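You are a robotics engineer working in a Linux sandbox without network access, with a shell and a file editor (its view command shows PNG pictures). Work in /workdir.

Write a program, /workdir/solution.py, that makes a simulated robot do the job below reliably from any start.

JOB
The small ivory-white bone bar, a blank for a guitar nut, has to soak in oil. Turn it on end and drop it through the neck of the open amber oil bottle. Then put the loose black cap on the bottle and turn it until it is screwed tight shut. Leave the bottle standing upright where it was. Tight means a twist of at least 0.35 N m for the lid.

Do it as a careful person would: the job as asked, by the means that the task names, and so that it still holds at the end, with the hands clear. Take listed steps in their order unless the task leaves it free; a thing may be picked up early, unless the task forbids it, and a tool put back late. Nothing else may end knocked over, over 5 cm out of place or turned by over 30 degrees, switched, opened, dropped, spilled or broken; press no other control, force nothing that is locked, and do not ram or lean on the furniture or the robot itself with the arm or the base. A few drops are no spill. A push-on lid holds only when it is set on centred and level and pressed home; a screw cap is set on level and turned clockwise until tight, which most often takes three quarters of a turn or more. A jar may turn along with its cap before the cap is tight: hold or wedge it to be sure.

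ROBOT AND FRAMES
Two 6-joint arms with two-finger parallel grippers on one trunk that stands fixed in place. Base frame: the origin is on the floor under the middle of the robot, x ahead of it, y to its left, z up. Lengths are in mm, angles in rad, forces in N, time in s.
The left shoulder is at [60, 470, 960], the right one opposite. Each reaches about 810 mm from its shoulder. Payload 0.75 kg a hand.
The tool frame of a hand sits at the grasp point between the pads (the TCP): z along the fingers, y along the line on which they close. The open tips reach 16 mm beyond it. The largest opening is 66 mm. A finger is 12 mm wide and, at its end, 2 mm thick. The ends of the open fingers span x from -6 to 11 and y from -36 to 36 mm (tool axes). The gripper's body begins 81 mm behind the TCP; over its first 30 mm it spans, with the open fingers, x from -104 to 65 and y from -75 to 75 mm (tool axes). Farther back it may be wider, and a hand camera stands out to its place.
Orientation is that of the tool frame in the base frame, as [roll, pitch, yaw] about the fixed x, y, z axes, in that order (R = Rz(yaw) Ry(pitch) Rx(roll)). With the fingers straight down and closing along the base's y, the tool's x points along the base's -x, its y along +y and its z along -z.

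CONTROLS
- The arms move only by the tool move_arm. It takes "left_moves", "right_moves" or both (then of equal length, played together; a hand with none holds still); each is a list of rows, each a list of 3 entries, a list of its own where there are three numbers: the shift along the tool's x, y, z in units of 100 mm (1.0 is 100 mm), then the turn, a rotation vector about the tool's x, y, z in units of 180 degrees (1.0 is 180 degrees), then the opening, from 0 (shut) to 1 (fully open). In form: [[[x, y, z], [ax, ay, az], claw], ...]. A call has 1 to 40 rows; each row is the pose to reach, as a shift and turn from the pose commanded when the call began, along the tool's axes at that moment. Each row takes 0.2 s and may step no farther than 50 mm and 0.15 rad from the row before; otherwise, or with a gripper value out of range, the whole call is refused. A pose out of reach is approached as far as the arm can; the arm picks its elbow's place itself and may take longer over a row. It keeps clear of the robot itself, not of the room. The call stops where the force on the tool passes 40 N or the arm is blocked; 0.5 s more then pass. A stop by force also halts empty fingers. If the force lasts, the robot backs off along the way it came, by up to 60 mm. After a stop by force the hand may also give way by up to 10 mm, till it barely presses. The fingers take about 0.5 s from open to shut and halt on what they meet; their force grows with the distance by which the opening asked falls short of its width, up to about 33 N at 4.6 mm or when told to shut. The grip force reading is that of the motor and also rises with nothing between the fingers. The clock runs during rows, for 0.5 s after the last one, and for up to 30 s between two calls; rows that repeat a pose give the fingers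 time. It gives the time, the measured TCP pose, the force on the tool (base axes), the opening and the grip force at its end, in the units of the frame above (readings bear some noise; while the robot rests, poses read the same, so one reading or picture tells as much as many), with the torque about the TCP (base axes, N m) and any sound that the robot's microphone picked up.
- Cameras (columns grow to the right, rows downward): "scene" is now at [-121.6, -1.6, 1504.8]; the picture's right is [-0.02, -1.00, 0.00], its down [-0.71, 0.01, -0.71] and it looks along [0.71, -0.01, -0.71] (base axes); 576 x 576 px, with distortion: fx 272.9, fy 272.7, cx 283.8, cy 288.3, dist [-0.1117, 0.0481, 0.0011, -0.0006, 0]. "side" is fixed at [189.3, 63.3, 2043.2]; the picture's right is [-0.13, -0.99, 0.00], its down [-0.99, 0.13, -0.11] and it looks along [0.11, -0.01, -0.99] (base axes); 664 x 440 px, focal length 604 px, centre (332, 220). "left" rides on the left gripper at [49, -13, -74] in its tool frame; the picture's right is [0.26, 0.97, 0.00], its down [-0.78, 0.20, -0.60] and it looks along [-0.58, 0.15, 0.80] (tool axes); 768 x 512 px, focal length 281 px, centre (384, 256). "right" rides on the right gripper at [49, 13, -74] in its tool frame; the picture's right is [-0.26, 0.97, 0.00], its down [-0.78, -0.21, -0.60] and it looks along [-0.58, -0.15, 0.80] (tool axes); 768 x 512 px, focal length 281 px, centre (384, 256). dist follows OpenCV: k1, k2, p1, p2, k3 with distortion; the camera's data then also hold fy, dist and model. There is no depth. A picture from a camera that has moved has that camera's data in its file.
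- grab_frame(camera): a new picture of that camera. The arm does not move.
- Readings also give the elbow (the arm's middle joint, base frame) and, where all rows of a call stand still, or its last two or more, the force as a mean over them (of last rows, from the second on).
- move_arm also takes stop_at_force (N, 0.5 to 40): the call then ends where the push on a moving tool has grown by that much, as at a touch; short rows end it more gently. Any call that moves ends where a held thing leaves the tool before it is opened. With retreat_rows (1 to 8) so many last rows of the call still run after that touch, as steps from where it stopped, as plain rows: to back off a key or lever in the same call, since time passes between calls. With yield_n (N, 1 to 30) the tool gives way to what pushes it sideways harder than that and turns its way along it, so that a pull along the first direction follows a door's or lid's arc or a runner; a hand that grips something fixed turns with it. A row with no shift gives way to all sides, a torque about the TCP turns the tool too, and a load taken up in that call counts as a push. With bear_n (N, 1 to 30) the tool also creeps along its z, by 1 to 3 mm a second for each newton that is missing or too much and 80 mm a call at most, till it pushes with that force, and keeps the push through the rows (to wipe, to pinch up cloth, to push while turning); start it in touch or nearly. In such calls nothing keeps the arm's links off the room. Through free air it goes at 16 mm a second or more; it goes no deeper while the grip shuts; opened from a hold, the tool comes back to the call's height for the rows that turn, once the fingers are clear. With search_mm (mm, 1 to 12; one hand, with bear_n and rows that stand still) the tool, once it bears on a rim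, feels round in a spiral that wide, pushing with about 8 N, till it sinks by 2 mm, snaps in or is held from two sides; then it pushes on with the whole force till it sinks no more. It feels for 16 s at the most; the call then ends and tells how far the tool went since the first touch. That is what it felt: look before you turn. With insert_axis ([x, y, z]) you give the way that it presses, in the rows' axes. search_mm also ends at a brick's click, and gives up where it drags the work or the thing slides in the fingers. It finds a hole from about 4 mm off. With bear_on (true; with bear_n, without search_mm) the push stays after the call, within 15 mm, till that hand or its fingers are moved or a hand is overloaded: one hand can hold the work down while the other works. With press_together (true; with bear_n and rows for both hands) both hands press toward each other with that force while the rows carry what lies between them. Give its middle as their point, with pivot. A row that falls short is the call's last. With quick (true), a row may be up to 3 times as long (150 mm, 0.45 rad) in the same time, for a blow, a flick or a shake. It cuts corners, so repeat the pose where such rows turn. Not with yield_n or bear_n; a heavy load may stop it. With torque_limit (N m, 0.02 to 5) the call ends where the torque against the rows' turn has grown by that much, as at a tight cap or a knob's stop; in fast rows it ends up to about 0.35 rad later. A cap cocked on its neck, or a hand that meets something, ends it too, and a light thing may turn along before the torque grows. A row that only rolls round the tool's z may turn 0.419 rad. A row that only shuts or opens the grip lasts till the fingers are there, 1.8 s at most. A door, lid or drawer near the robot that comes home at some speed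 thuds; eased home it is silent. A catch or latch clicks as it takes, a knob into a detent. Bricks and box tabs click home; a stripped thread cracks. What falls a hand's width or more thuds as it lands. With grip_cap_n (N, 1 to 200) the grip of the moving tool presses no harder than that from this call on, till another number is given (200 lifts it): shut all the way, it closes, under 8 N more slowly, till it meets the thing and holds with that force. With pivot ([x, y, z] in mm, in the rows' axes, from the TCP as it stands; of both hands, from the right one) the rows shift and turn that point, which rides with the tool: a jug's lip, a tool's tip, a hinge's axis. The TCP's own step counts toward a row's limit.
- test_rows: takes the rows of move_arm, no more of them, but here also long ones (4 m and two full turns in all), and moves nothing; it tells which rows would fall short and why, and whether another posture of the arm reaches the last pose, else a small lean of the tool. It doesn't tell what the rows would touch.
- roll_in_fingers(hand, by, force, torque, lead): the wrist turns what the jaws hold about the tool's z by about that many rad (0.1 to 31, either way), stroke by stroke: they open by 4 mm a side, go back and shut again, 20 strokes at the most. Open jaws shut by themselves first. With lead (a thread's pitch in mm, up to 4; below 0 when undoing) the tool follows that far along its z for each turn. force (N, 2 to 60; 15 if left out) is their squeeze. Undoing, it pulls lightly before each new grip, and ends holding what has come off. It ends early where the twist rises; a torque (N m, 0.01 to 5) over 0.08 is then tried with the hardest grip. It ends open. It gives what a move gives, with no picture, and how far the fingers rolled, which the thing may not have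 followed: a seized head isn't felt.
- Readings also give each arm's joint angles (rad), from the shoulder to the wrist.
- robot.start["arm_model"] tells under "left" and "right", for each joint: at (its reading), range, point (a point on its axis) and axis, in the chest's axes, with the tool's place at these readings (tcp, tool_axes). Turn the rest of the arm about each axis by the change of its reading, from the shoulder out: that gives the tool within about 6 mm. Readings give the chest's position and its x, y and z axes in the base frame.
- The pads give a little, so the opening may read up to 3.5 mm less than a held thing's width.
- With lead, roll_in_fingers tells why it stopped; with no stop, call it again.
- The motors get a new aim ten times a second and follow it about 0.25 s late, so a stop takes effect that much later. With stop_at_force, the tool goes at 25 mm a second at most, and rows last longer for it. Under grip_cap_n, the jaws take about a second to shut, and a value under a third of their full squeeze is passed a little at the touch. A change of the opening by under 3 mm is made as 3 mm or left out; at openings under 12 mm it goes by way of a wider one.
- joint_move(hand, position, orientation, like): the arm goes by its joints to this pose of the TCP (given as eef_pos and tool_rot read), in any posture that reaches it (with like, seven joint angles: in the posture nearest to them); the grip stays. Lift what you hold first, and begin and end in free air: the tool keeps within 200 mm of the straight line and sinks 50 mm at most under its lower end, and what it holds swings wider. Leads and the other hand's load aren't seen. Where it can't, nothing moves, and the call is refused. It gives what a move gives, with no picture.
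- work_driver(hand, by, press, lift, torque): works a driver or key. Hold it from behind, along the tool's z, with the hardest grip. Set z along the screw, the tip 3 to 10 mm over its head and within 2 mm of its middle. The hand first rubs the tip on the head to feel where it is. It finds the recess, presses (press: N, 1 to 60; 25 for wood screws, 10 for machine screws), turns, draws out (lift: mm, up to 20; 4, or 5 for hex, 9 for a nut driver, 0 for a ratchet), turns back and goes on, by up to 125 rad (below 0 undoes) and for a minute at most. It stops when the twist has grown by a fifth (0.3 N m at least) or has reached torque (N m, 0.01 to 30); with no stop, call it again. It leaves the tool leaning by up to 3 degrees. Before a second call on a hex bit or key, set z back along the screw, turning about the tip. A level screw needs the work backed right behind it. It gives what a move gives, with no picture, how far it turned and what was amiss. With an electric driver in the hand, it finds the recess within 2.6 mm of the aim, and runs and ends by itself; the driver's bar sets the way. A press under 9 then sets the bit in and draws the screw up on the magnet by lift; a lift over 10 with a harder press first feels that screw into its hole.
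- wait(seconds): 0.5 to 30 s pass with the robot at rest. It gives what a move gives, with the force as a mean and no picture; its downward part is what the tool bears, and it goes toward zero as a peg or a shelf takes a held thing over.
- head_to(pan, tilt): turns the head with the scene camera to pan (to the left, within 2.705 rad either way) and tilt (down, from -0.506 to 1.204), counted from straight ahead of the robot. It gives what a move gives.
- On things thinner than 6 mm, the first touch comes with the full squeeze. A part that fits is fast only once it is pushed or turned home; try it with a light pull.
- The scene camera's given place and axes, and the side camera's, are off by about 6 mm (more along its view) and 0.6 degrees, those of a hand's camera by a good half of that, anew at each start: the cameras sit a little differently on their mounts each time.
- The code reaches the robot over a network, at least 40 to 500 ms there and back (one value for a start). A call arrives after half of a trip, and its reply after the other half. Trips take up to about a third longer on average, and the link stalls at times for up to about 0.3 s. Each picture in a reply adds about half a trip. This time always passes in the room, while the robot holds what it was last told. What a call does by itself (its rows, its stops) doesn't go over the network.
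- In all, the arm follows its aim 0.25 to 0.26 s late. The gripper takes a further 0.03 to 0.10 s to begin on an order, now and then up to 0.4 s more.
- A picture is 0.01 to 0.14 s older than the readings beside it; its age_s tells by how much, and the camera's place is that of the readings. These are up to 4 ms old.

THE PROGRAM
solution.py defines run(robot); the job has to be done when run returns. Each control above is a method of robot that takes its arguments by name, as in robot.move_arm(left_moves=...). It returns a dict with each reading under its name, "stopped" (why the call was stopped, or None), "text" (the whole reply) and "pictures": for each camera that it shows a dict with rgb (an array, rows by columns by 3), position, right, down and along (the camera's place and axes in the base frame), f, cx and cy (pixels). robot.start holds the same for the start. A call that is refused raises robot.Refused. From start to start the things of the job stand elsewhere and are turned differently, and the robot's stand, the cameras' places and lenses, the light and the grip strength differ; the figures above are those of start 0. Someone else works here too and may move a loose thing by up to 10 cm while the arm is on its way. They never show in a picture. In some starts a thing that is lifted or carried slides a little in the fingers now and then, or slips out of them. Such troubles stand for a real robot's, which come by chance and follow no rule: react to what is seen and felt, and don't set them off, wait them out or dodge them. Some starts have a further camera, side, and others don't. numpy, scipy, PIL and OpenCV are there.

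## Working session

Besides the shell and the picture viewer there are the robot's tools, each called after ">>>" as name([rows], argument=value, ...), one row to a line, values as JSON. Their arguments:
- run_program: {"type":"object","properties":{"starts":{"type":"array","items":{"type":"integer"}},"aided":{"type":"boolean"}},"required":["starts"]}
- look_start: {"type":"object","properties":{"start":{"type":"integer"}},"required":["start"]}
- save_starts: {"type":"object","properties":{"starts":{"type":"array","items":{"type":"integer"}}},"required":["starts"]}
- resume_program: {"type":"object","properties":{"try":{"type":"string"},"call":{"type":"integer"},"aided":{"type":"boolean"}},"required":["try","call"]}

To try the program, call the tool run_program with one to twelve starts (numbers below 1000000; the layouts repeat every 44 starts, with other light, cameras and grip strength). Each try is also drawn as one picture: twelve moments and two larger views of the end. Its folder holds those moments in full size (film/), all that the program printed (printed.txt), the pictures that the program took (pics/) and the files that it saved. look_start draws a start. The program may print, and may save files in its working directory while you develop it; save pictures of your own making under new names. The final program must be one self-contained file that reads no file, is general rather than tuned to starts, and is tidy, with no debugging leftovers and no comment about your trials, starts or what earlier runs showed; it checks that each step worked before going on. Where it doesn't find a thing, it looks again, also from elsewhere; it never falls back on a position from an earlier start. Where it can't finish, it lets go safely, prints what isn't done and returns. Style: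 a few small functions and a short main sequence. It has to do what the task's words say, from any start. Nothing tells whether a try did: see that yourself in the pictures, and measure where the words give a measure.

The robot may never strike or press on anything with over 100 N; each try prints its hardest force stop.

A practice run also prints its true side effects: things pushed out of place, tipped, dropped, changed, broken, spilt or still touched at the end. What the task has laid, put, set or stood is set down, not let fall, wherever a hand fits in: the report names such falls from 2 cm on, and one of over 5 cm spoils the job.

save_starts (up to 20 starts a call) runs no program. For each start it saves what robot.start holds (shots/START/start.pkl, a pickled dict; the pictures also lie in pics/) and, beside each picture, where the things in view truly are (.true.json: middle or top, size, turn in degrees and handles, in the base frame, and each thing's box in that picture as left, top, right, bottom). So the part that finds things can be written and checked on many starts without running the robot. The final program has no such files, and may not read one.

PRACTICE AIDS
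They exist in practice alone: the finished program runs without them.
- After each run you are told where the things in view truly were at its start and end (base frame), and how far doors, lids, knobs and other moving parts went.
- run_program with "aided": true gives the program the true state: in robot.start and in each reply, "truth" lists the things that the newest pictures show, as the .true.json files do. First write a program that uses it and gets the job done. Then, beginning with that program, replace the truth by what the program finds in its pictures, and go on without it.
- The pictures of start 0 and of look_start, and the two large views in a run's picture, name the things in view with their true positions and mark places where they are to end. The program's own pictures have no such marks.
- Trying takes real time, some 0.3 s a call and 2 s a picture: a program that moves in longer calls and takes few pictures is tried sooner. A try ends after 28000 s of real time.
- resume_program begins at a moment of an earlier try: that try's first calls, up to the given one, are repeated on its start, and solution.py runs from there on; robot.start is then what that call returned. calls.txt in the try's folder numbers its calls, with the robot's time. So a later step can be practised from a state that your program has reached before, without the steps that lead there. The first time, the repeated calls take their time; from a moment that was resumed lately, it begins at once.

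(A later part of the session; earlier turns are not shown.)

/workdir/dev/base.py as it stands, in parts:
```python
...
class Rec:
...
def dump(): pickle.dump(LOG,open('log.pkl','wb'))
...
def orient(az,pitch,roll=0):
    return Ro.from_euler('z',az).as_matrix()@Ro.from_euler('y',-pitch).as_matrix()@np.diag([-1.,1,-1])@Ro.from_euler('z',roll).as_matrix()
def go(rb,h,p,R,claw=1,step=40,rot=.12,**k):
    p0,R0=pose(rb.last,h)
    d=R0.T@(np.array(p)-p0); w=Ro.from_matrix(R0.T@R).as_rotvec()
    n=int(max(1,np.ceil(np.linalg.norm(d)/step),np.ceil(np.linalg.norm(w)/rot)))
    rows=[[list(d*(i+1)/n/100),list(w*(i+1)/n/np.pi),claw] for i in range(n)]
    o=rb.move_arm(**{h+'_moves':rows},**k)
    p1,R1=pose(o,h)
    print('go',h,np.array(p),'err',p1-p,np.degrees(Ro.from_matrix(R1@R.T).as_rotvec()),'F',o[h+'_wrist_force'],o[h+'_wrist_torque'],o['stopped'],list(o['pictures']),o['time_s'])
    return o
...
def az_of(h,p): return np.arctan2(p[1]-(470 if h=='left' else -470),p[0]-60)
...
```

View /workdir/pics/a.png

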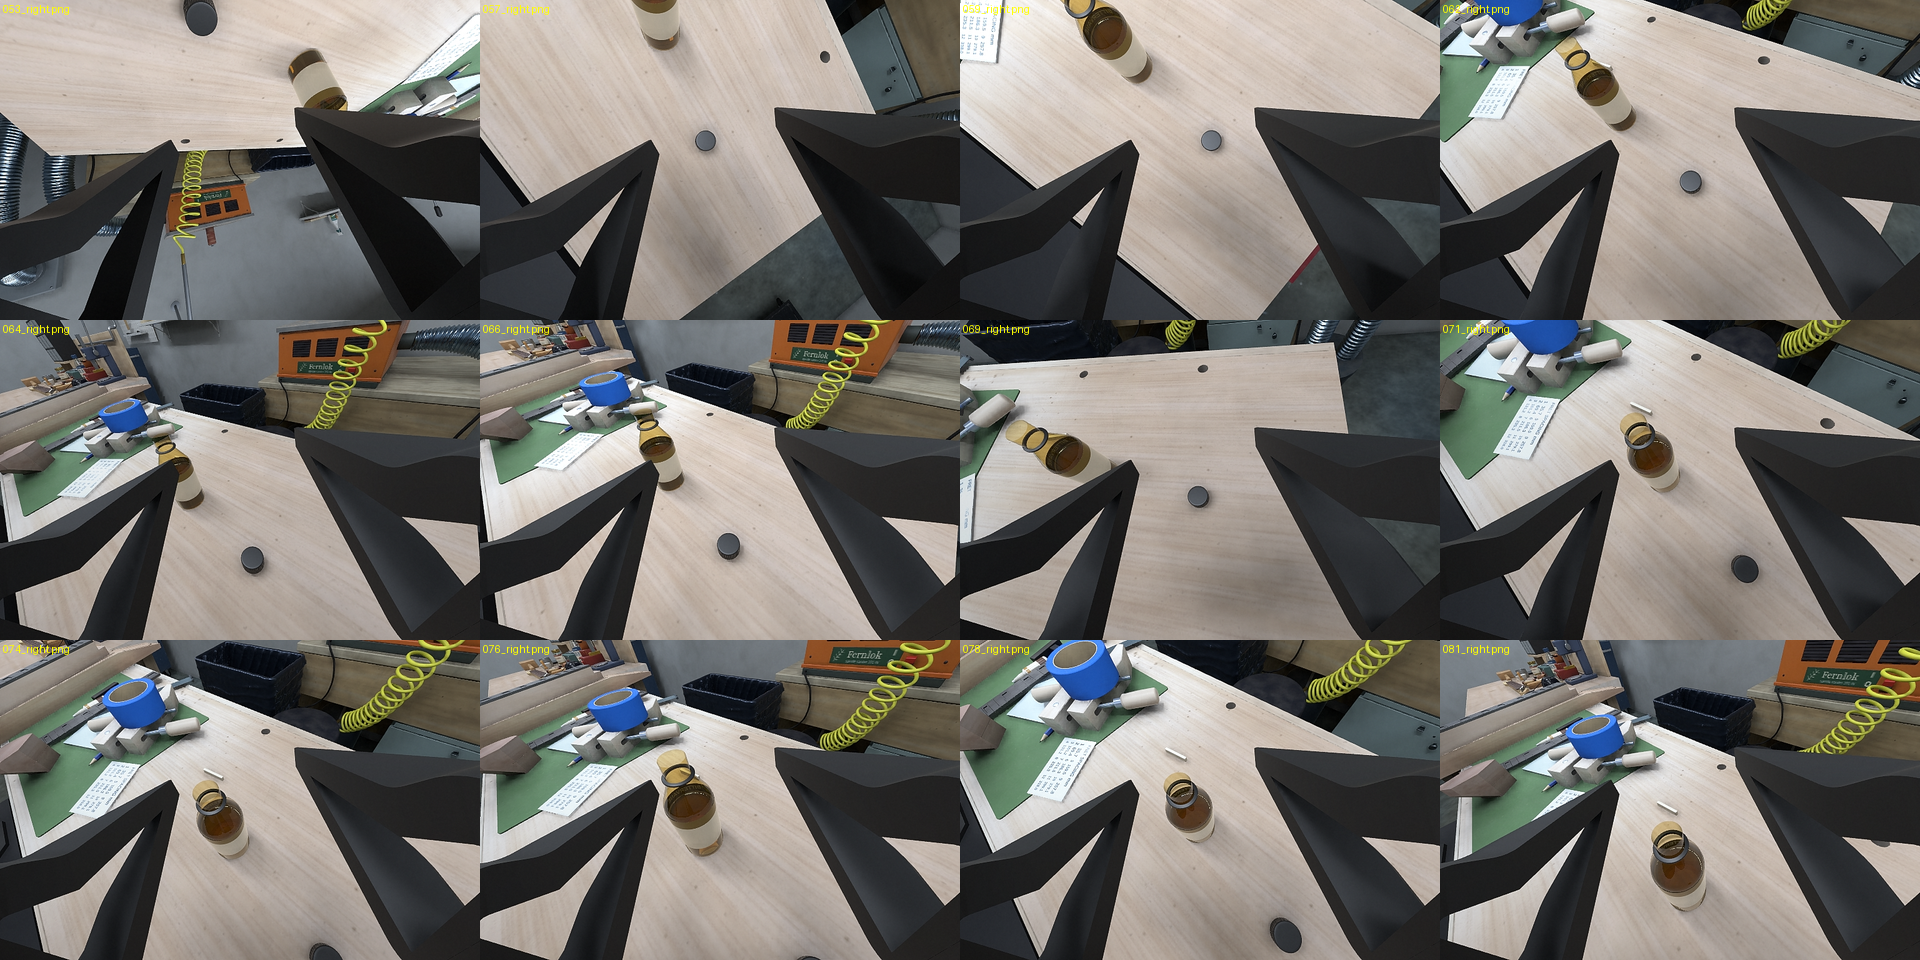

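View /workdir/pics/b.png

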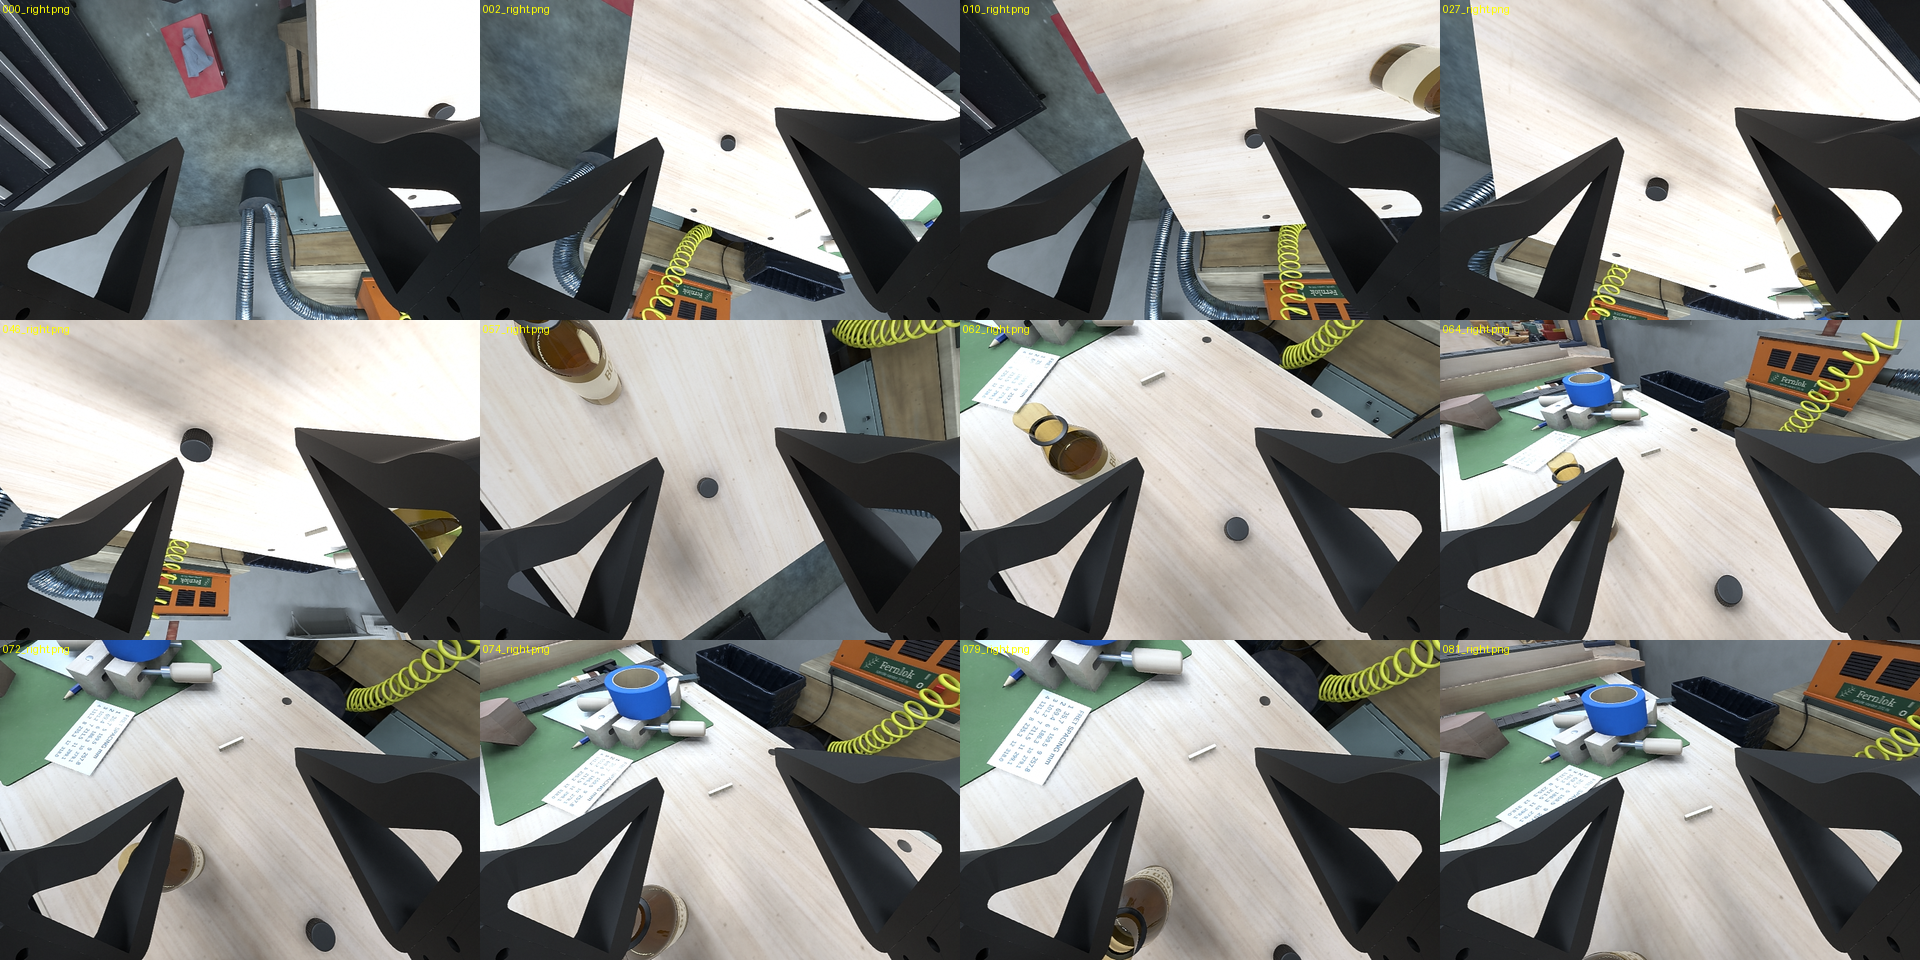

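```bash
cd /workdir; cat > dev/sfm.py <<'E'
import pickle, numpy as np, cv2, sys, itertools
from scipy.optimize import least_squares
from scipy.sparse import lil_matrix
from scipy.spatial.transform import Rotation as Ro
np.set_printoptions(precision=2,suppress=True,linewidth=200)
def views(path,cam):
    L=pickle.load(open(path,'rb')); out=[]; last=None
    for n,k,o in L:
        if 'left_eef_pos' in o: last=o
        if n=='grab_frame' and cam in o['pictures']:
            p=o['pictures'][cam]; R=np.array([p['right'],p['down'],p['along']]).T
            u,_,vt=np.linalg.svd(R)
            out.append(dict(rgb=p['rgb'],R=u@vt,o=np.array(p['position']),f=p['f'],read=last,truth=o.get('truth')))
    return out
K=np.array([[280.8,0,383.5],[0,280.8,255.5],[0,0,1]])
X0,Y0,S,W,H=250,-400,0.6,834,1200
def Hplane(R,o):
    A=np.array([[S,0,X0-o[0]],[0,S,Y0-o[1]],[0,0,900-o[2]]]); return K@R.T@A
def rect(v,R,o):
    g=v['rgb'].astype(np.float32); lum=g.mean(2)
    m=((lum>110)&(g[...,0]>=g[...,2]*.97)&(g[...,2]>.72*g[...,0])).astype(np.uint8)
    m=cv2.morphologyEx(m,cv2.MORPH_CLOSE,np.ones((3,3))); m=cv2.erode(m,np.ones((7,7)))
    Hm=Hplane(R,o); fl=cv2.WARP_INVERSE_MAP
    w=cv2.warpPerspective(np.log(lum+5),Hm,(W,H),flags=fl|cv2.INTER_CUBIC); mm=cv2.warpPerspective(m,Hm,(W,H),flags=fl).astype(np.float32)
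    xx,yy=np.meshgrid(np.arange(W),np.arange(H)); d=Hm[2,0]*xx+Hm[2,1]*yy+Hm[2,2]
    dist=np.sqrt((X0+S*xx-o[0])**2+(Y0+S*yy-o[1])**2+(o[2]-900)**2)
    mm*=(d>20)&((o[2]-900)/dist>.35)
    b=lambda a,s:cv2.GaussianBlur(a*mm,(0,0),s)/(cv2.GaussianBlur(mm,(0,0),s)+1e-4)
    hp=(b(w,1.2)-b(w,7))*mm
    return hp,mm
def topx(Hm,p):
    q=np.c_[p,np.ones(len(p))]@Hm.T; return q[:,:2]/q[:,2:]
def proj(R,o,P):
    q=(P-o)@R; return q[:,:2]/q[:,2:]*280.8+[383.5,255.5]
def ncc(a,ma,b,mb,r=20,s=10,step=30):
    pa,pb=[],[]
    ea=cv2.erode(ma,np.ones((2*r+1,2*r+1))); eb=cv2.erode(mb,np.ones((2*r+1,2*r+1)))
    for y in range(r+s,H-r-s,step):
        for x in range(r+s,W-r-s,step):
            if ea[y,x]<1 or eb[y,x]<1: continue
            c=cv2.matchTemplate(b[y-r-s:y+r+s+1,x-r-s:x+r+s+1],a[y-r:y+r+1,x-r:x+r+1],cv2.TM_CCOEFF_NORMED)
            j,i=np.unravel_index(c.argmax(),c.shape)
            if c[j,i]<.6 or min(i,j)==0 or max(i,j)==2*s: continue
            g=np.array([c[j,i+1]-c[j,i-1],c[j+1,i]-c[j-1,i]])/2
            xy=(c[j+1,i+1]+c[j-1,i-1]-c[j+1,i-1]-c[j-1,i+1])/4
            Hs=np.array([[c[j,i+1]+c[j,i-1]-2*c[j,i],xy],[xy,c[j+1,i]+c[j-1,i]-2*c[j,i]]])
            if np.linalg.eigvalsh(Hs).max()>-.004: continue
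            d=-np.linalg.solve(Hs,g)
            if abs(d).max()>1.5: continue
            pa.append([x,y]); pb.append([x+i-s+d[0],y+j-s+d[1]])
    return np.array(pa,float).reshape(-1,2),np.array(pb,float).reshape(-1,2)
def hit(R,o,u,z=900):
    d=np.c_[(u-[383.5,255.5])/280.8,np.ones(len(u))]@R.T; return o+d*((z-o[2])/d[:,2])[:,None]
def solve(V,M,x0,extra=None):
    n=len(V)
    def poses(x): return [(Ro.from_rotvec(x[6*i:6*i+3]).as_matrix()@V[i]['R'],V[i]['o']+x[6*i+3:6*i+6]) for i in range(n)]
    def res(x):
        P=poses(x); out=[]
        for i,j,a,b in M: out.append((proj(*P[j],hit(*P[i],a))-b).ravel()); 
        out.append(x/np.tile([.1,.1,.1,20,20,20],n)*.3)
        return np.concatenate(out)
    J=lil_matrix((sum(2*len(m[2]) for m in M)+6*n,6*n)); k=0
    for i,j,a,b in M: J[k:k+2*len(a),6*i:6*i+6]=1;J[k:k+2*len(a),6*j:6*j+6]=1;k+=2*len(a)
    for i in range(6*n): J[k+i,i]=1
    from scipy.optimize._numdiff import approx_derivative,group_columns
    J=J.tocsr(); g=group_columns(J); x=x0.copy()
    for it in range(12):
        r=res(x); A=approx_derivative(res,x,method='2-point',sparsity=(J,g)); sc=max(.5,8*.6**it)
        w=1/(1+(r/sc)**2); w[-6*n:]=1; Aw=A.multiply(w[:,None]).tocsr()
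        x-=np.linalg.solve((A.T@Aw).toarray(),Aw.T@r)
    print('ba',len(M),len(r),np.median(abs(res(x))))
    return x,poses(x)
if __name__=='__main__':
    d,cam=sys.argv[1:3]; V=views(d+'/log.pkl',cam); n=len(V)
    sift=cv2.SIFT_create(3000,contrastThreshold=.01,edgeThreshold=20); F=[]
    for v in V:
        hp,mm=rect(v,v['R'],v['o']); im=np.clip(hp/hp[mm>0].std()*35+128,0,255).astype(np.uint8)
        kp,de=sift.detectAndCompute(im,cv2.erode(mm,np.ones((15,15))).astype(np.uint8)); F.append((np.array([k.pt for k in kp]),de))
    M=[]
    for i,j in itertools.combinations(range(n),2):
        if j-i>6 or F[i][1] is None or F[j][1] is None: continue
        mask=(np.linalg.norm(F[i][0][:,None]-F[j][0][None],axis=2)<100).astype(np.uint8)
        m=[a[0] for a in cv2.BFMatcher().knnMatch(F[i][1],F[j][1],2,mask=mask) if len(a)==2 and a[0].distance<.8*a[1].distance]
        if len(m)<12: continue
        a=F[i][0][[k.queryIdx for k in m]]; b=F[j][0][[k.trainIdx for k in m]]
        Hh,ok=cv2.findHomography(a,b,cv2.RANSAC,2.5); ok=ok.ravel()>0
        if ok.sum()<12: continue
        M.append((i,j,topx(Hplane(V[i]['R'],V[i]['o']),a[ok])[:80],topx(Hplane(V[j]['R'],V[j]['o']),b[ok])[:80]))
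    print([sum(len(m[2]) for m in M if i in m[:2]) for i in range(n)])
    x,P=solve(V,M,np.zeros(6*n))
    for rep in range(2):
        Rr=[rect(v,*p) for v,p in zip(V,P)]; M=[]
        for i,j in itertools.combinations(range(n),2):
            if j-i>3 and (i+j)%3: continue
            a,b=ncc(*Rr[i],*Rr[j],step=40,s=10 if rep==0 else 4)
            if len(a)>5: M.append((i,j,topx(Hplane(*P[i]),a),topx(Hplane(*P[j]),b)))
        x,P=solve(V,M,x)
    print([sum(len(m[2]) for m in M if i in m[:2]) for i in range(n)])
    pickle.dump(P,open(d+f'/sfm_{cam}.pkl','wb'))
    Rr=[rect(v,*p) for v,p in zip(V,P)]
    mos=sum(r[0] for r in Rr)/(sum(r[1] for r in Rr)+1e-3); cv2.imwrite('pics/mos.png',np.clip(mos*2500+128,0,255).astype(np.uint8))
    for i,(v,(R,o)) in enumerate(zip(V,P)):
        tcp=np.array(v['read'][cam+'_eef_pos']); Re=R@v['R'].T
        print(i,np.degrees(x[6*i:6*i+3]),(o+Re@(tcp-v['o'])-tcp).round(1),np.array(v['read'][cam+'_joint angles'])[[0,1,3,4,5,6]])
E
time python3 dev/sfm.py runs/005_start5 right
```

```text
[480, 560, 640, 720, 800, 880, 960, 960, 960, 960, 960, 960, 960, 960, 960, 960, 960, 960, 960, 960, 960, 960, 960, 960, 960, 960, 960, 880, 800, 720, 640, 560, 480]
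ba 177 28518 0.1558490924521152
ba 238 41702 0.05179659108177859
ba 237 41664 0.05149327575580287
[1433, 1027, 638, 1114, 1600, 1753, 1551, 1642, 1834, 1655, 1303, 946, 1154, 1355, 1328, 1427, 1262, 1296, 923, 1075, 795, 1285, 1272, 1596, 1614, 1307, 1468, 1692, 1171, 933, 696, 781, 540]
0 [2.72 1.17 0.07] [-1.1  2.7  0.7] [ 0.73  0.07  1.28 -0.01  1.8   0.01]
1 [ 2.88  1.04 -0.28] [ 0.7  2.6 -0.2] [0.73 0.07 1.42 0.   1.65 0.69]
2 [ 2.81  0.72 -0.33] [ 2.1  0.  -0.5] [0.73 0.07 1.43 0.   1.65 1.4 ]
3 [ 2.85  0.97 -0.31] [1.  2.1 0. ] [0.73 0.06 1.44 0.   1.65 0.71]
4 [ 2.71  1.21 -0.3 ] [-1.2  3.1  0.1] [ 0.73  0.05  1.44  0.    1.65 -0.  ]
5 [ 2.49  1.32 -0.26] [-3.8  2.   0.1] [ 0.73  0.05  1.44 -0.    1.65 -0.7 ]
6 [ 2.26  1.23 -0.23] [-5.1 -0.2  0. ] [ 0.73  0.05  1.43 -0.    1.66 -1.4 ]
7 [ 2.51  1.35 -0.24] [-3.9  2.1  0.2] [ 0.73  0.05  1.43 -0.    1.65 -0.71]
8 [ 2.78  1.28 -0.24] [-1.5  3.1  0.1] [ 0.73  0.05  1.43  0.    1.65 -0.  ]
9 [ 2.74  1.37 -0.61] [-3.2  3.2 -0.9] [0.76 0.09 1.54 0.   1.5  0.  ]
10 [ 2.65  1.29 -0.95] [-3.4  3.  -2.1] [ 0.77  0.13  1.65 -0.    1.37  0.  ]
11 [ 2.6   1.25 -1.16] [-3.3  2.7 -2.6] [ 0.77  0.15  1.72 -0.    1.27  0.  ]
12 [ 2.49  1.15 -1.07] [-3.7  2.5 -2.5] [0.77 0.15 1.67 0.   1.36 0.  ]
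13 [ 2.71  1.37 -0.85] [-3.9  4.  -1.6] [ 0.77  0.15  1.59  0.    1.39 -0.01]
14 [ 2.61  1.24 -0.98] [-3.6  3.5 -2.2] [ 0.77  0.15  1.64  0.    1.37 -0.01]
15 [ 2.69  1.2  -0.92] [-2.   3.8 -1.9] [ 0.73  0.12  1.65 -0.    1.37  0.  ]
16 [ 2.65  1.29 -0.95] [-3.1  3.  -1.8] [ 0.76  0.12  1.66 -0.    1.37  0.01]
17 [ 2.81  1.36 -0.65] [-5.4  8.9 -1.5] [ 0.75  0.33  1.32 -0.    1.46  0.  ]
18 [ 3.64  2.16 -0.75] [-3.2  9.3  0.1] [ 0.73  0.2   1.61  0.01  1.06 -0.01]
19 [ 3.86  2.32 -0.38] [-5.2 12.8  1.1] [ 0.73  0.3   1.4   0.    1.12 -0.  ]
20 [ 4.61  2.97 -0.2 ] [-3.3 11.9  2.7] [ 0.73  0.21  1.68 -0.    0.68  0.  ]
21 [4.74 3.1  0.42] [-3.8 12.7  4.4] [ 0.73  0.13  1.54 -0.01  0.88  0.01]
22 [4.63 2.61 0.15] [-1.4  6.6  2.8] [0.73 0.12 1.51 0.01 0.89 2.4 ]
23 [4.51 2.63 0.11] [-2.8  6.2  1.8] [0.73 0.12 1.51 0.   0.89 2.89]
24 [5.44 3.45 0.77] [0.9 3.4 3.3] [ 0.73  0.01  1.89 -0.01  0.26  2.92]
25 [5.94 3.9  2.26] [ 5. -1.  6.] [ 0.73 -0.01  2.15 -0.01 -0.42  2.91]
26 [5.81 4.09 2.19] [4.1 0.1 6.1] [ 0.71 -0.01  2.14 -0.21 -0.35  3.02]
27 [ 4.25  3.12 -0.16] [-2.5 -5.9 -6.1] [ 0.94  0.06  1.77  2.17 -0.7   1.07]
28 [3.16 5.56 0.96] [-11.4   4.4  -4.2] [ 0.84  0.28  1.48  3.05 -0.39 -0.15]
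29 [3.42 6.07 1.75] [-8.9  5.6 -3.6] [ 0.84  0.31  1.54  3.07 -0.05 -0.17]
30 [3.42 6.15 1.99] [-5.3  3.9 -3.4] [ 0.83  0.31  1.76  3.05  0.3  -0.16]
31 [3.18 5.83 1.34] [-12.9   6.1  -4. ] [ 0.86  0.36  1.38  3.06 -0.33 -0.16]
32 [3.35 6.37 2.47] [-9.7  7.2 -2.8] [ 0.86  0.41  1.5   3.05  0.18 -0.17]
real	2m43.278s
user	2m36.865s
sys	0m10.116s
```

```bash
cd /workdir; (python3 dev/sfm.py runs/005_start7 right > runs/005_start7/sfm.txt 2>&1 &) ; cat > dev/fitarm.py <<'E'
import sys; sys.path.insert(0,'dev')
from sfm import *
def fk(m,q,full=False):
    R=np.eye(3); t=np.zeros(3); ax=[];pt=[]
    for j in range(7):
        a=np.array(m['axis'][j],float); p=np.array(m['point'][j],float)
        ax.append(R@a); pt.append(R@p+t)
        if j==2: continue
        Rj=Ro.from_rotvec(a/np.linalg.norm(a)*(q[j]-m['at'][j])).as_matrix()
        t=t+R@(p-Rj@p); R=R@Rj
    T=np.array(m['tool_axes']).T; u,_,vt=np.linalg.svd(T)
    return R@np.array(m['tcp'])+t+[0,0,960],R@u@vt,np.array(ax),np.array(pt)+[0,0,960]
def grav(m,q):
    p,R,ax,pt=fk(m,q)
    ms=[(1,.8,(pt[1]+pt[3])/2),(3,.6,(pt[3]+pt[5])/2),(6,.7,pt[5]+R@[-10,0,100])]
    return np.array([sum(mm*9.81e-3*np.cross(c-pt[j],[0,0,-1])@ax[j] for k,mm,c in ms if k>=j) for j in range(7)])
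if __name__=='__main__':
  d,cam=sys.argv[1:3]; V=views(d+'/log.pkl',cam); P=pickle.load(open(d+f'/sfm_{cam}.pkl','rb'))
  m=pickle.load(open(d+'/log.pkl','rb'))[0][2]['arm_model'][cam]
  D=[]
  for v,(R,o) in zip(V,P):
    q=np.array(v['read'][cam+'_joint angles']); p,Rt,ax,pt=fk(m,q)
    tcp=np.array(v['read'][cam+'_eef_pos']); Rr=Ro.from_euler('xyz',v['read'][cam+'_tool_rot']).as_matrix()
    D.append((v,R,o,q,ax,pt,grav(m,q),Rr,tcp))
  print('fk err',np.abs([fk(m,x[3])[0]-x[8] for x in D]).max(0), 'cam in tool',np.mean([x[7].T@(x[0]['o']-x[8]) for x in D],0),np.std([x[7].T@(x[0]['o']-x[8]) for x in D],0))
  names=['off']*7+['sag']*7+['camr']*3+['camt']*3+['gx','gy','gs','gz']+['gain']*7+['btx','bty']
  def res(x):
    out=[]
    for v,R,o,q,ax,pt,g,Rr,tcp in D:
        dq=x[:7]+x[7:14]*g+x[24:31]*q
        Rp=Rr@Ro.from_rotvec(x[14:17]).as_matrix()@Rr.T@v['R']; op=v['o']+Rr@x[17:20]
        for j in range(6,-1,-1):
            Rj=Ro.from_rotvec(ax[j]*dq[j]).as_matrix(); Rp=Rj@Rp; op=Rj@(op-pt[j])+pt[j]
        Rj=Ro.from_rotvec([x[31],x[32],0]).as_matrix(); Rp=Rj@Rp; op=Rj@(op-pt[0])+pt[0]
        oo=(o-[400,-150,900])*(1+x[22])+[400+x[20],-150+x[21],900+x[23]]
        out.append(np.r_[np.degrees(Ro.from_matrix(R@Rp.T).as_rotvec())*3,oo-op])
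    return np.array(out)
  for use in (['off'],['off','sag'],['off','gain'],['off','sag','gz'],['off','sag','gain','gz','btx','bty']):
    idx=[i for i,n in enumerate(names) if n in use+['camr','camt','gx','gy','gs']]
    sc=np.array([.1]*7+[.05]*7+[.01]*3+[4]*3+[30,30,.1,10]+[.05]*7+[.03,.03])[idx]
    def f(y):
        x=np.zeros(33); x[idx]=y; return np.r_[res(x).ravel(),y/sc*.3]
    r=least_squares(f,np.zeros(len(idx)),x_scale=sc,loss='soft_l1'); x=np.zeros(33); x[idx]=r.x; e=res(x)
    print(use,'rms rot',(e[:,:3]/3).std(0),'pos',e[:,3:].std(0)); print('  off',np.degrees(x[:7]),'sag',np.degrees(x[7:14]),'cam',np.degrees(x[14:17]),x[17:20],'g',x[20:24],'gain',x[24:31]*100,np.degrees(x[31:]))
  print(np.c_[e[:,:3]/3,e[:,3:]])
E
python3 dev/fitarm.py runs/005_start5 right
```

```text
fk err [0.73 0.65 0.88] cam in tool [ 48.71  12.9  -73.65] [0.86 0.51 0.53]
['off'] rms rot [0.02 0.02 0.01] pos [0.16 0.11 0.19]
  off [ 4.61 -0.32  0.    0.41  2.39 -1.29  5.01] sag [0. 0. 0. 0. 0. 0. 0.] cam [-0.39  0.08  0.04] [-3.62  1.98  6.19] g [-25.51  28.47  -0.02   0.  ] gain [0. 0. 0. 0. 0. 0. 0.] [0. 0.]
['off', 'sag'] rms rot [0.02 0.02 0.01] pos [0.17 0.11 0.17]
  off [ 4.62 -0.43  0.    0.68  2.39 -1.27  5.03] sag [ 0.    0.02  0.   -0.09 -0.03  0.1  -0.41] cam [-0.39  0.08  0.03] [-3.58  1.98  6.18] g [-25.58  28.43  -0.02   0.  ] gain [0. 0. 0. 0. 0. 0. 0.] [0. 0.]
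['off', 'gain'] rms rot [0.03 0.02 0.01] pos [0.13 0.1  0.12]
  off [ 4.67 -0.23  0.    0.82  2.4  -1.28  5.  ] sag [0. 0. 0. 0. 0. 0. 0.] cam [-0.39  0.09  0.05] [-3.82  1.95  6.08] g [-25.36  28.6   -0.03   0.  ] gain [-0.15 -0.33 -0.   -0.43 -0.02 -0.12  0.01] [0. 0.]
['off', 'sag', 'gz'] rms rot [0.02 0.02 0.01] pos [0.12 0.09 0.11]
  off [ 4.61 -0.11 -0.    0.38  2.39 -1.29  5.01] sag [-0.    0.   -0.   -0.06  0.04  0.05 -0.19] cam [-0.39  0.08  0.04] [-3.66  2.    6.71] g [-24.53  29.47  -0.02  -1.42] gain [0. 0. 0. 0. 0. 0. 0.] [0. 0.]
['off', 'sag', 'gain', 'gz', 'btx', 'bty'] rms rot [0.02 0.01 0.01] pos [0.12 0.09 0.1 ]
  off [ 4.61 -0.02 -0.    0.61  2.4  -1.29  5.01] sag [ 0.    0.05  0.   -0.11  0.17  0.05  0.  ] cam [-0.39  0.07  0.04] [-3.64  2.02  6.69] g [-24.97  29.15  -0.02  -1.41] gain [ 0.02 -0.31 -0.   -0.01 -0.   -0.01  0.  ] [ 0.23 -0.23]
[[ 0.02  0.01  0.    0.02  0.04 -0.08]
 [ 0.01  0.01  0.    0.09  0.07 -0.11]
 [ 0.    0.01 -0.    0.05  0.01 -0.05]
 [-0.03 -0.02 -0.   -0.16  0.    0.14]
 [-0.02 -0.01 -0.01  0.04  0.13  0.11]
 [ 0.    0.01  0.01 -0.04 -0.08  0.12]
 [ 0.01  0.01  0.01  0.01 -0.07 -0.01]
 [-0.01 -0.01 -0.   -0.03 -0.08  0.04]
 [ 0.01 -0.    0.01 -0.11 -0.05 -0.09]
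 [ 0.04  0.02 -0.    0.04 -0.04 -0.03]
 [ 0.    0.01 -0.01 -0.03 -0.02 -0.11]
 [-0.01 -0.01  0.01  0.02 -0.08  0.03]
 [ 0.01 -0.01 -0.   -0.17 -0.03  0.03]
 [ 0.01 -0.01  0.    0.07 -0.06 -0.07]
 [ 0.03  0.01  0.    0.01  0.14 -0.06]
 [-0.01 -0.01  0.01 -0.   -0.05 -0.02]
 [-0.01  0.01 -0.01  0.1  -0.05  0.16]
 [ 0.01 -0.    0.   -0.06  0.14 -0.09]
 [ 0.    0.01 -0.02  0.22  0.05  0.03]
 [-0.   -0.01 -0.01 -0.13 -0.17  0.07]
 [ 0.02 -0.   -0.03 -0.12 -0.1   0.13]
 [-0.01 -0.    0.01  0.08 -0.01  0.11]
 [-0.02  0.01 -0.01  0.1  -0.    0.04]
 [ 0.01  0.01  0.   -0.02  0.11  0.07]
 [ 0.01  0.    0.02 -0.02 -0.09  0.08]
 [ 0.01 -0.01  0.   -0.05  0.17 -0.09]
 [-0.    0.    0.01  0.04  0.03 -0.1 ]
 [-0.04 -0.02  0.02  0.03 -0.06 -0.2 ]
 [ 0.02 -0.   -0.   -0.25  0.07  0.07]
 [ 0.01 -0.01 -0.03  0.36 -0.15 -0.05]
 [ 0.01 -0.    0.    0.07  0.13  0.2 ]
 [ 0.02 -0.   -0.02  0.06 -0.07 -0.17]
 [-0.02 -0.    0.01 -0.26  0.12 -0.09]]
```

```bash
cd /workdir
sleep 100; cat runs/005_start7/sfm.txt | head -5; python3 dev/fitarm.py runs/005_start7 right | head -11
cat > dev/fric.py <<'E'
import sys; sys.path.insert(0,'dev')
from fitarm import *
import matplotlib; matplotlib.use('Agg'); import matplotlib.pyplot as plt
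def jac(m,q):
    p,R,ax,pt=fk(m,q); return np.r_[np.cross(ax,p-pt).T,ax.T],p,R
def ik(m,p,R,q):
    q=np.array(q,float)
    for it in range(20):
        J,p0,R0=jac(m,q); e=np.r_[p-p0,Ro.from_matrix(R@R0.T).as_rotvec()]
        w=np.array([1,1,1,200,200,200]); Jw=J*w[:,None]; q+=np.linalg.solve(Jw.T@Jw+np.eye(7),Jw.T@(e*w))
    return q
fig,axs=plt.subplots(2,6,figsize=(20,7))
for d in sys.argv[1:]:
    L=pickle.load(open(d+'/log.pkl','rb')); h='right'; m=L[0][2]['arm_model'][h]
    pc=np.array([300,-470,1160.]); Rc=np.diag([-1.,1,-1]); D=[];T=[];Q=[]
    for n,k,o in L:
        if n!='move_arm': continue
        r=k[h+'_moves'][-1]; pc=pc+Rc@np.array(r[0])*100; Rc=Rc@Ro.from_rotvec(np.array(r[1])*np.pi).as_matrix()
        q=np.array(o[h+'_joint angles']); J,p,R=jac(m,q); J=J.copy(); J[:3]/=1000
        D.append(ik(m,pc,Rc,q)-q); T.append(J.T@np.r_[o[h+'_wrist_force'],o[h+'_wrist_torque']]); Q.append(q)
    D=np.array(D)[:27];T=np.array(T)[:27]
    for i,j in enumerate([0,1,3,4,5,6]):
        axs[0,i].plot(D[:,j],T[:,j],'.'); axs[1,i].plot(D[:,j],'.-'); axs[0,i].set_title(f'j{j+1}')
plt.tight_layout(); plt.savefig('pics/a.png',dpi=80)
E
python3 dev/fric.py runs/005_start5 runs/005_start7
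```

```text
[480, 560, 640, 720, 800, 880, 960, 960, 960, 960, 960, 960, 960, 960, 960, 960, 778, 960, 939, 901, 905, 880, 960, 950, 937, 960, 960, 880, 800, 720, 640, 560, 480]
ba 176 28088 0.16737065109990112
ba 232 38520 0.05862183249746522
ba 232 38538 0.05773789866495349
[1314, 1027, 832, 1120, 1661, 1683, 1382, 1428, 1767, 1698, 1397, 789, 1405, 1449, 1390, 1342, 634, 1033, 690, 559, 613, 1137, 1202, 1306, 1417, 1268, 1345, 1562, 1086, 879, 701, 783, 441]
fk err [0.63 0.63 0.96] cam in tool [ 47.98  12.81 -73.19] [0.37 0.35 0.2 ]
['off'] rms rot [0.03 0.04 0.03] pos [0.32 0.27 0.23]
  off [-0.35 -0.39  0.    1.12 -4.26 -0.53  0.66] sag [0. 0. 0. 0. 0. 0. 0.] cam [0.5  0.23 0.02] [-2.14  2.33  1.39] g [ 3.5  -7.26 -0.02  0.  ] gain [0. 0. 0. 0. 0. 0. 0.] [0. 0.]
['off', 'sag'] rms rot [0.03 0.03 0.03] pos [0.33 0.27 0.18]
  off [-0.33 -0.73 -0.    1.46 -4.28 -0.5   0.68] sag [ 0.    0.04  0.   -0.07  0.08  0.01  0.63] cam [0.49 0.22 0.01] [-2.06  2.34  1.39] g [ 2.95 -7.65 -0.02  0.  ] gain [0. 0. 0. 0. 0. 0. 0.] [0. 0.]
['off', 'gain'] rms rot [0.03 0.04 0.04] pos [0.29 0.28 0.14]
  off [-0.22 -0.34  0.    1.44 -4.29 -0.51  0.66] sag [0. 0. 0. 0. 0. 0. 0.] cam [0.49 0.22 0.03] [-2.29  2.32  1.31] g [ 3.58 -7.17 -0.02  0.  ] gain [-0.28 -0.18 -0.   -0.35  0.04 -0.05  0.01] [0. 0.]
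['off', 'sag', 'gz'] rms rot [0.03 0.03 0.03] pos [0.27 0.28 0.14]
  off [-0.34 -0.38 -0.    1.08 -4.27 -0.52  0.66] sag [-0.    0.02 -0.   -0.01  0.15 -0.04  0.72] cam [0.49 0.22 0.03] [-2.15  2.38  1.94] g [ 4.08 -6.72 -0.02 -1.41] gain [0. 0. 0. 0. 0. 0. 0.] [0. 0.]
['off', 'sag', 'gain', 'gz', 'btx', 'bty'] rms rot [0.01 0.01 0.02] pos [0.1  0.11 0.1 ]
  off [-0.05 -0.3   0.    1.25 -4.   -0.49  0.91] sag [ 0.    0.05  0.   -0.04  0.08 -0.05  0.27] cam [ 0.43  0.22 -0.04] [-2.17  2.24  2.03] g [ 1.75 -4.68 -0.02 -1.43] gain [-0.23 -0.46  0.   -0.06  0.01 -0.04 -0.01] [-0.13 -0.42]Traceback (most recent call last):
  File "/workdir/dev/fric.py", line 3, in <module>
    import matplotlib; matplotlib.use('Agg'); import matplotlib.pyplot as plt
    ^^^^^^^^^^^^^^^^^
ModuleNotFoundError: No module named 'matplotlib'
```

```bash
cd /workdir; python3 - <<'E'
s=open('dev/fric.py').read()
s=s.replace("import matplotlib; matplotlib.use('Agg'); import matplotlib.pyplot as plt\n","").replace("fig,axs=plt.subplots(2,6,figsize=(20,7))\n","")
s=s[:s.index("    for i,j in enumerate([0,1,3")]+'''    I=[0,1,3,4,5,6]
    if d==sys.argv[1]:
      for a,b,c in zip(D,T,np.diff(Q,axis=0,prepend=[Q[0]])): print((c[I]*1000).astype(int),(a[I]*1000).round(0).astype(int),b[I])
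    for j in I:
        c=np.polyfit(D[:,j],T[:,j],1); print(j+1,c,np.std(T[:,j]-np.polyval(c,D[:,j])).round(3),'range',np.percentile(D[:,j]*1000,[10,90]))
'''
s=s.replace("for d in sys.argv[1:]:","for d in (sys.argv[1:] if __name__=='__main__' else []):")
open('dev/fric.py','w').write(s)
E
python3 dev/fric.py runs/005_start5 runs/005_start7
```

```text
[0 0 0 0 0 0] [ -4   7 -16   7  -2  -7] [-0.47  1.42  5.65 -0.14  3.58  0.04]
[  -2    4  134   12 -145  679] [ -6 -10   1   4  -2   4] [ 0.16 -1.53 -3.46 -0.06 -1.31 -0.04]
[ -3  -2  16  -3  -2 711] [ -7 -26   5   5  -2   4] [ 0.49 -0.52 -3.83  0.16 -2.64 -0.01]
[  -4  -14   10    2   -3 -690] [ -4 -29  -3   3   3  -6] [ 0.23 -0.21 -4.5   0.03 -3.22  0.04]
[   0   -4    0   -2    3 -713] [ -1 -27 -11   4   4  -6] [-0.49  1.38 -1.49 -0.18 -1.73  0.04]
[   4   -2   -3   -2    0 -699] [ -1 -22 -16   5   5  -4] [-0.31  2.2   1.43 -0.07 -0.09  0.02]
[   1    0   -8    0    6 -696] [ -3 -19 -11   6  -1  -7] [0.03 1.5  1.93 0.12 0.36 0.02]
[  0   0  -2   0  -6 688] [ -5 -14  -5   7   2   1] [ 0.2  -0.55 -2.47  0.19 -1.24 -0.01]
[ -3   0   2   4   0 708] [-5 -9 -1  5  2  4] [ 0.04 -0.74 -1.37  0.03 -0.43 -0.03]
[  35   39  111    0 -148    5] [ 0  4 -1  4 -3  0] [-0.46 -2.57 -2.64 -0.21 -0.11 -0.01]
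[   5   35  106   -5 -130   -3] [ 1  1  3  6 -5 -1] [-0.26 -2.35 -2.33  0.01 -0.07  0.03]
[  3  21  74   0 -98   3] [-2  1  3 10 -4 -6] [-0.52 -2.62 -2.68 -0.17 -0.18 -0.01]
[ -1   0 -49   5  86  -3] [ -6 -26 -17   8   6  -8] [0.52 3.29 3.5  0.14 0.34 0.  ]
[ -2   0 -83   1  29  -5] [ -5  -7 -14   6   1  -3] [0.13 2.34 5.03 0.05 2.09 0.02]
[ -2   0  48  -3 -15   0] [ -3 -35   1   5  -2   1] [ 0.28 -0.43 -5.65  0.19 -3.47  0.01]
[-33 -23   8  -2  -2   5] [ -6 -37   6   8  -5   1] [ 0.28 -0.14 -5.36 -0.01 -3.5  -0.05]
[31 -5  8  0 -3  5] [ -3 -33   3   8  -3  -6] [-0.39 -0.3  -5.29 -0.29 -3.18 -0.06]
[ -17  213 -330    0   94   -5] [-11  -4 -13  11   8  -7] [ 0.24  2.18  6.65  0.09  3.89 -0.04]
[ -16 -137  289    9 -402  -10] [ -4 -34  -1   7  -1  -1] [ 0.44 -0.81 -6.16  0.16 -3.67  0.  ]
[  -1  102 -213   -5   60    7] [ -5  -1 -17   3   4   3] [0.24 2.12 6.42 0.17 3.71 0.  ]
[  -2  -89  282   -4 -441    5] [ -2 -36   3   1 -10   6] [ 0.35  0.47 -4.96  0.13 -2.9   0.04]
[   2  -75 -145   -6  200    8] [ -2 -42  -9   7  -1  -3] [-0.17  4.68  3.88  0.    0.85  0.03]
[   1   -9  -10    6    7 1187] [ -2 -34 -16  11   2  -1] [-0.24  3.76  2.47 -0.22  0.46 -0.12]
[   0   -2  -14    7    7 1198] [ -4 -25  -9   6  -2   2] [-0.17  1.21 -0.05 -0.01 -0.36 -0.  ]
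[ -1   0   0  -5  -2 498] [ -4 -16  -2   6  -4   6] [ 0.24 -0.15 -0.42 -0.06 -0.19 -0.1 ]
[   0 -114  377  -14 -630   28] [ -2 -31   0   8  -9  -4] [-0.3   0.38 -4.75  0.01 -2.09  0.04]
[   1  -17  253    7 -679  -16] [-1 -8 -1  8 -6 -4] [-0.64 -1.25 -3.27  0.07 -0.77 -0.03]
1 [-86.61  -0.33] 0.263 range [-6.28 -0.9 ]
2 [-46.01  -0.4 ] 1.739 range [-35.14   0.92]
4 [-455.32   -3.2 ] 1.915 range [-16.3   3.4]
5 [-12.93   0.09] 0.131 range [3.38 9.08]
6 [219.23  -0.39] 1.916 range [-5.23  4.25]
7 [-2.75 -0.01] 0.039 range [-6.94  3.96]
1 [-50.41  -0.05] 0.288 range [-2.99  2.15]
2 [-30.28  -0.09] 1.237 range [-32.42   6.31]
4 [-268.12   -1.83] 2.755 range [-16.29   2.71]
5 [-0.67 -0.01] 0.151 range [-0.48  4.65]
6 [189.58  -0.32] 1.86 range [-6.72  2.5 ]
7 [-4.64 -0.02] 0.046 range [-8.16  3.75]
```

```bash
cd /workdir; cat > dev/kin.py <<'E'
def rot(axis, a):
    return Ro.from_rotvec(np.asarray(axis, float) * a).as_matrix()
X, Y, Z = np.eye(3)
def frame(R=np.eye(3), p=(0, 0, 0)):
    T = np.eye(4); T[:3, :3] = R; T[:3, 3] = p
    return T
inv = np.linalg.inv
J6 = [0, 1, 3, 4, 5, 6]
class Kin:
    def __init__(s, start, name):
        m = start['arm_model'][name]; s.name = name
        pt = np.array(m['point']); s.sign = m['axis'][0][2]
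        s.sh = pt[1] + start['chest position']
        s.l1, s.l2, s.l3 = (np.linalg.norm(a - b) for a, b in ((pt[3], pt[1]), (pt[5], pt[3]), (m['tcp'], pt[5])))
        s.bend = np.arctan2((pt[3] - pt[1]) @ rot(Z, s.sign * m['at'][0]) @ X, pt[3][2] - pt[1][2]) - m['at'][1]
        s.lim = np.array(m['range'])[J6]
    def fk(s, q):
        A = rot(Z, s.sign * q[0]); F = A @ rot(Y, q[1] + q[2] - np.pi / 2)
        R = F @ rot(X, s.sign * q[3]) @ rot(Y, q[4]) @ rot(X, s.sign * q[5]) @ rot(Y, np.pi / 2)
        return frame(R, s.sh + A @ rot(Y, q[1] + s.bend) @ Z * s.l1 + F[:, 0] * s.l2 + R[:, 2] * s.l3)
    def ik(s, T, near):
        w = T[:3, 3] - T[:3, 2] * s.l3 - s.sh; d = np.linalg.norm(w)
        if d > s.l1 + s.l2: return None
        az = np.arctan2(w[1], w[0]); el = np.arcsin(w[2] / d)
        up = el + np.arccos((s.l1 ** 2 + d * d - s.l2 ** 2) / (2 * s.l1 * d))
        fore = np.arccos((s.l2 ** 2 + d * d - s.l1 ** 2) / (2 * s.l2 * d)) - el
        q2 = np.pi / 2 - up - s.bend
        M = (rot(Z, az) @ rot(Y, fore)).T @ T[:3, :3] @ rot(Y, -np.pi / 2)
        out = []
        for k in (1, -1):
            out.append([s.sign * az, q2, fore + np.pi / 2 - q2, s.sign * np.arctan2(k * M[1, 0], -k * M[2, 0]),
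                        k * np.arccos(np.clip(M[0, 0], -1, 1)), s.sign * np.arctan2(k * M[0, 1], k * M[0, 2])])
        out = np.array(out)
        return out[np.abs(out - near).sum(1).argmin()]
def readT(o, h): return frame(Ro.from_euler('xyz', o[h + '_tool_rot']).as_matrix(), o[h + '_eef_pos'])
def readq(o, h): return np.array(o[h + '_joint angles'])[J6]
def row(T0, T, claw):
    D = inv(T0) @ T
    return [list(D[:3, 3] / 100), list(Ro.from_matrix(D[:3, :3]).as_rotvec() / np.pi), claw]
class Mover(Kin):
    def __init__(s, rb, name):
        Kin.__init__(s, rb.start, name); s.rb = rb; s.cmd = readT(rb.start, name); s.claw = 1
    def q(s): return s.ik(readT(s.rb.last, s.name), readq(s.rb.last, s.name))
    def jm(s, q):
        T = s.fk(q)
        o = s.rb.joint_move(hand=s.name, position=list(T[:3, 3]), orientation=list(Ro.from_matrix(T[:3, :3]).as_euler('xyz')), like=list(np.insert(q, 2, 0)))
        s.cmd = T; return o
    def rows(s, qs, **k):
        Ts = [s.fk(q) for q in qs]
        o = s.rb.move_arm(**{s.name + '_moves': [row(s.cmd, T, s.claw) for T in Ts]}, **k); s.cmd = Ts[-1]; return o
E
cat > dev/e3.py <<'E'
def run(robot):
    rb=Rec(robot)
    try:
        a=Mover(rb,'right')
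        print(a.fk(readq(rb.start,'right'))[:3,3],rb.start['right_eef_pos'],a.q()-readq(rb.start,'right'),a.l1,a.l2,a.l3,a.bend)
        def show(tag,qc,o): print(tag,'%.1f'%o['time_s'],((qc-a.q())*1000).round(1),((a.q()-q0)*1000).round(1),o['right_wrist_force'],o['stopped'])
        for p,pitch in (([300,-170,1080],0),([480,-100,1080],.9)):
            q0=a.ik(frame(orient(az_of('right',p),pitch),p),np.zeros(6))
            o=a.jm(q0); show('jm',q0,o)
            o=rb.wait(seconds=2); show('wait',q0,o)
            s=np.array([1.5,5,3,1.5,2,2])*1e-3
            for k in list(range(1,9))+list(range(7,-9,-1))+list(range(-7,9,2)):
                qc=q0+s*k; o=a.rows([qc]); show(k,qc,o)
            o=rb.wait(seconds=5); show('wait',qc,o)
    finally: dump()
E
cat dev/base.py dev/kin.py dev/e3.py > solution.py
```

```text
(no output)
```

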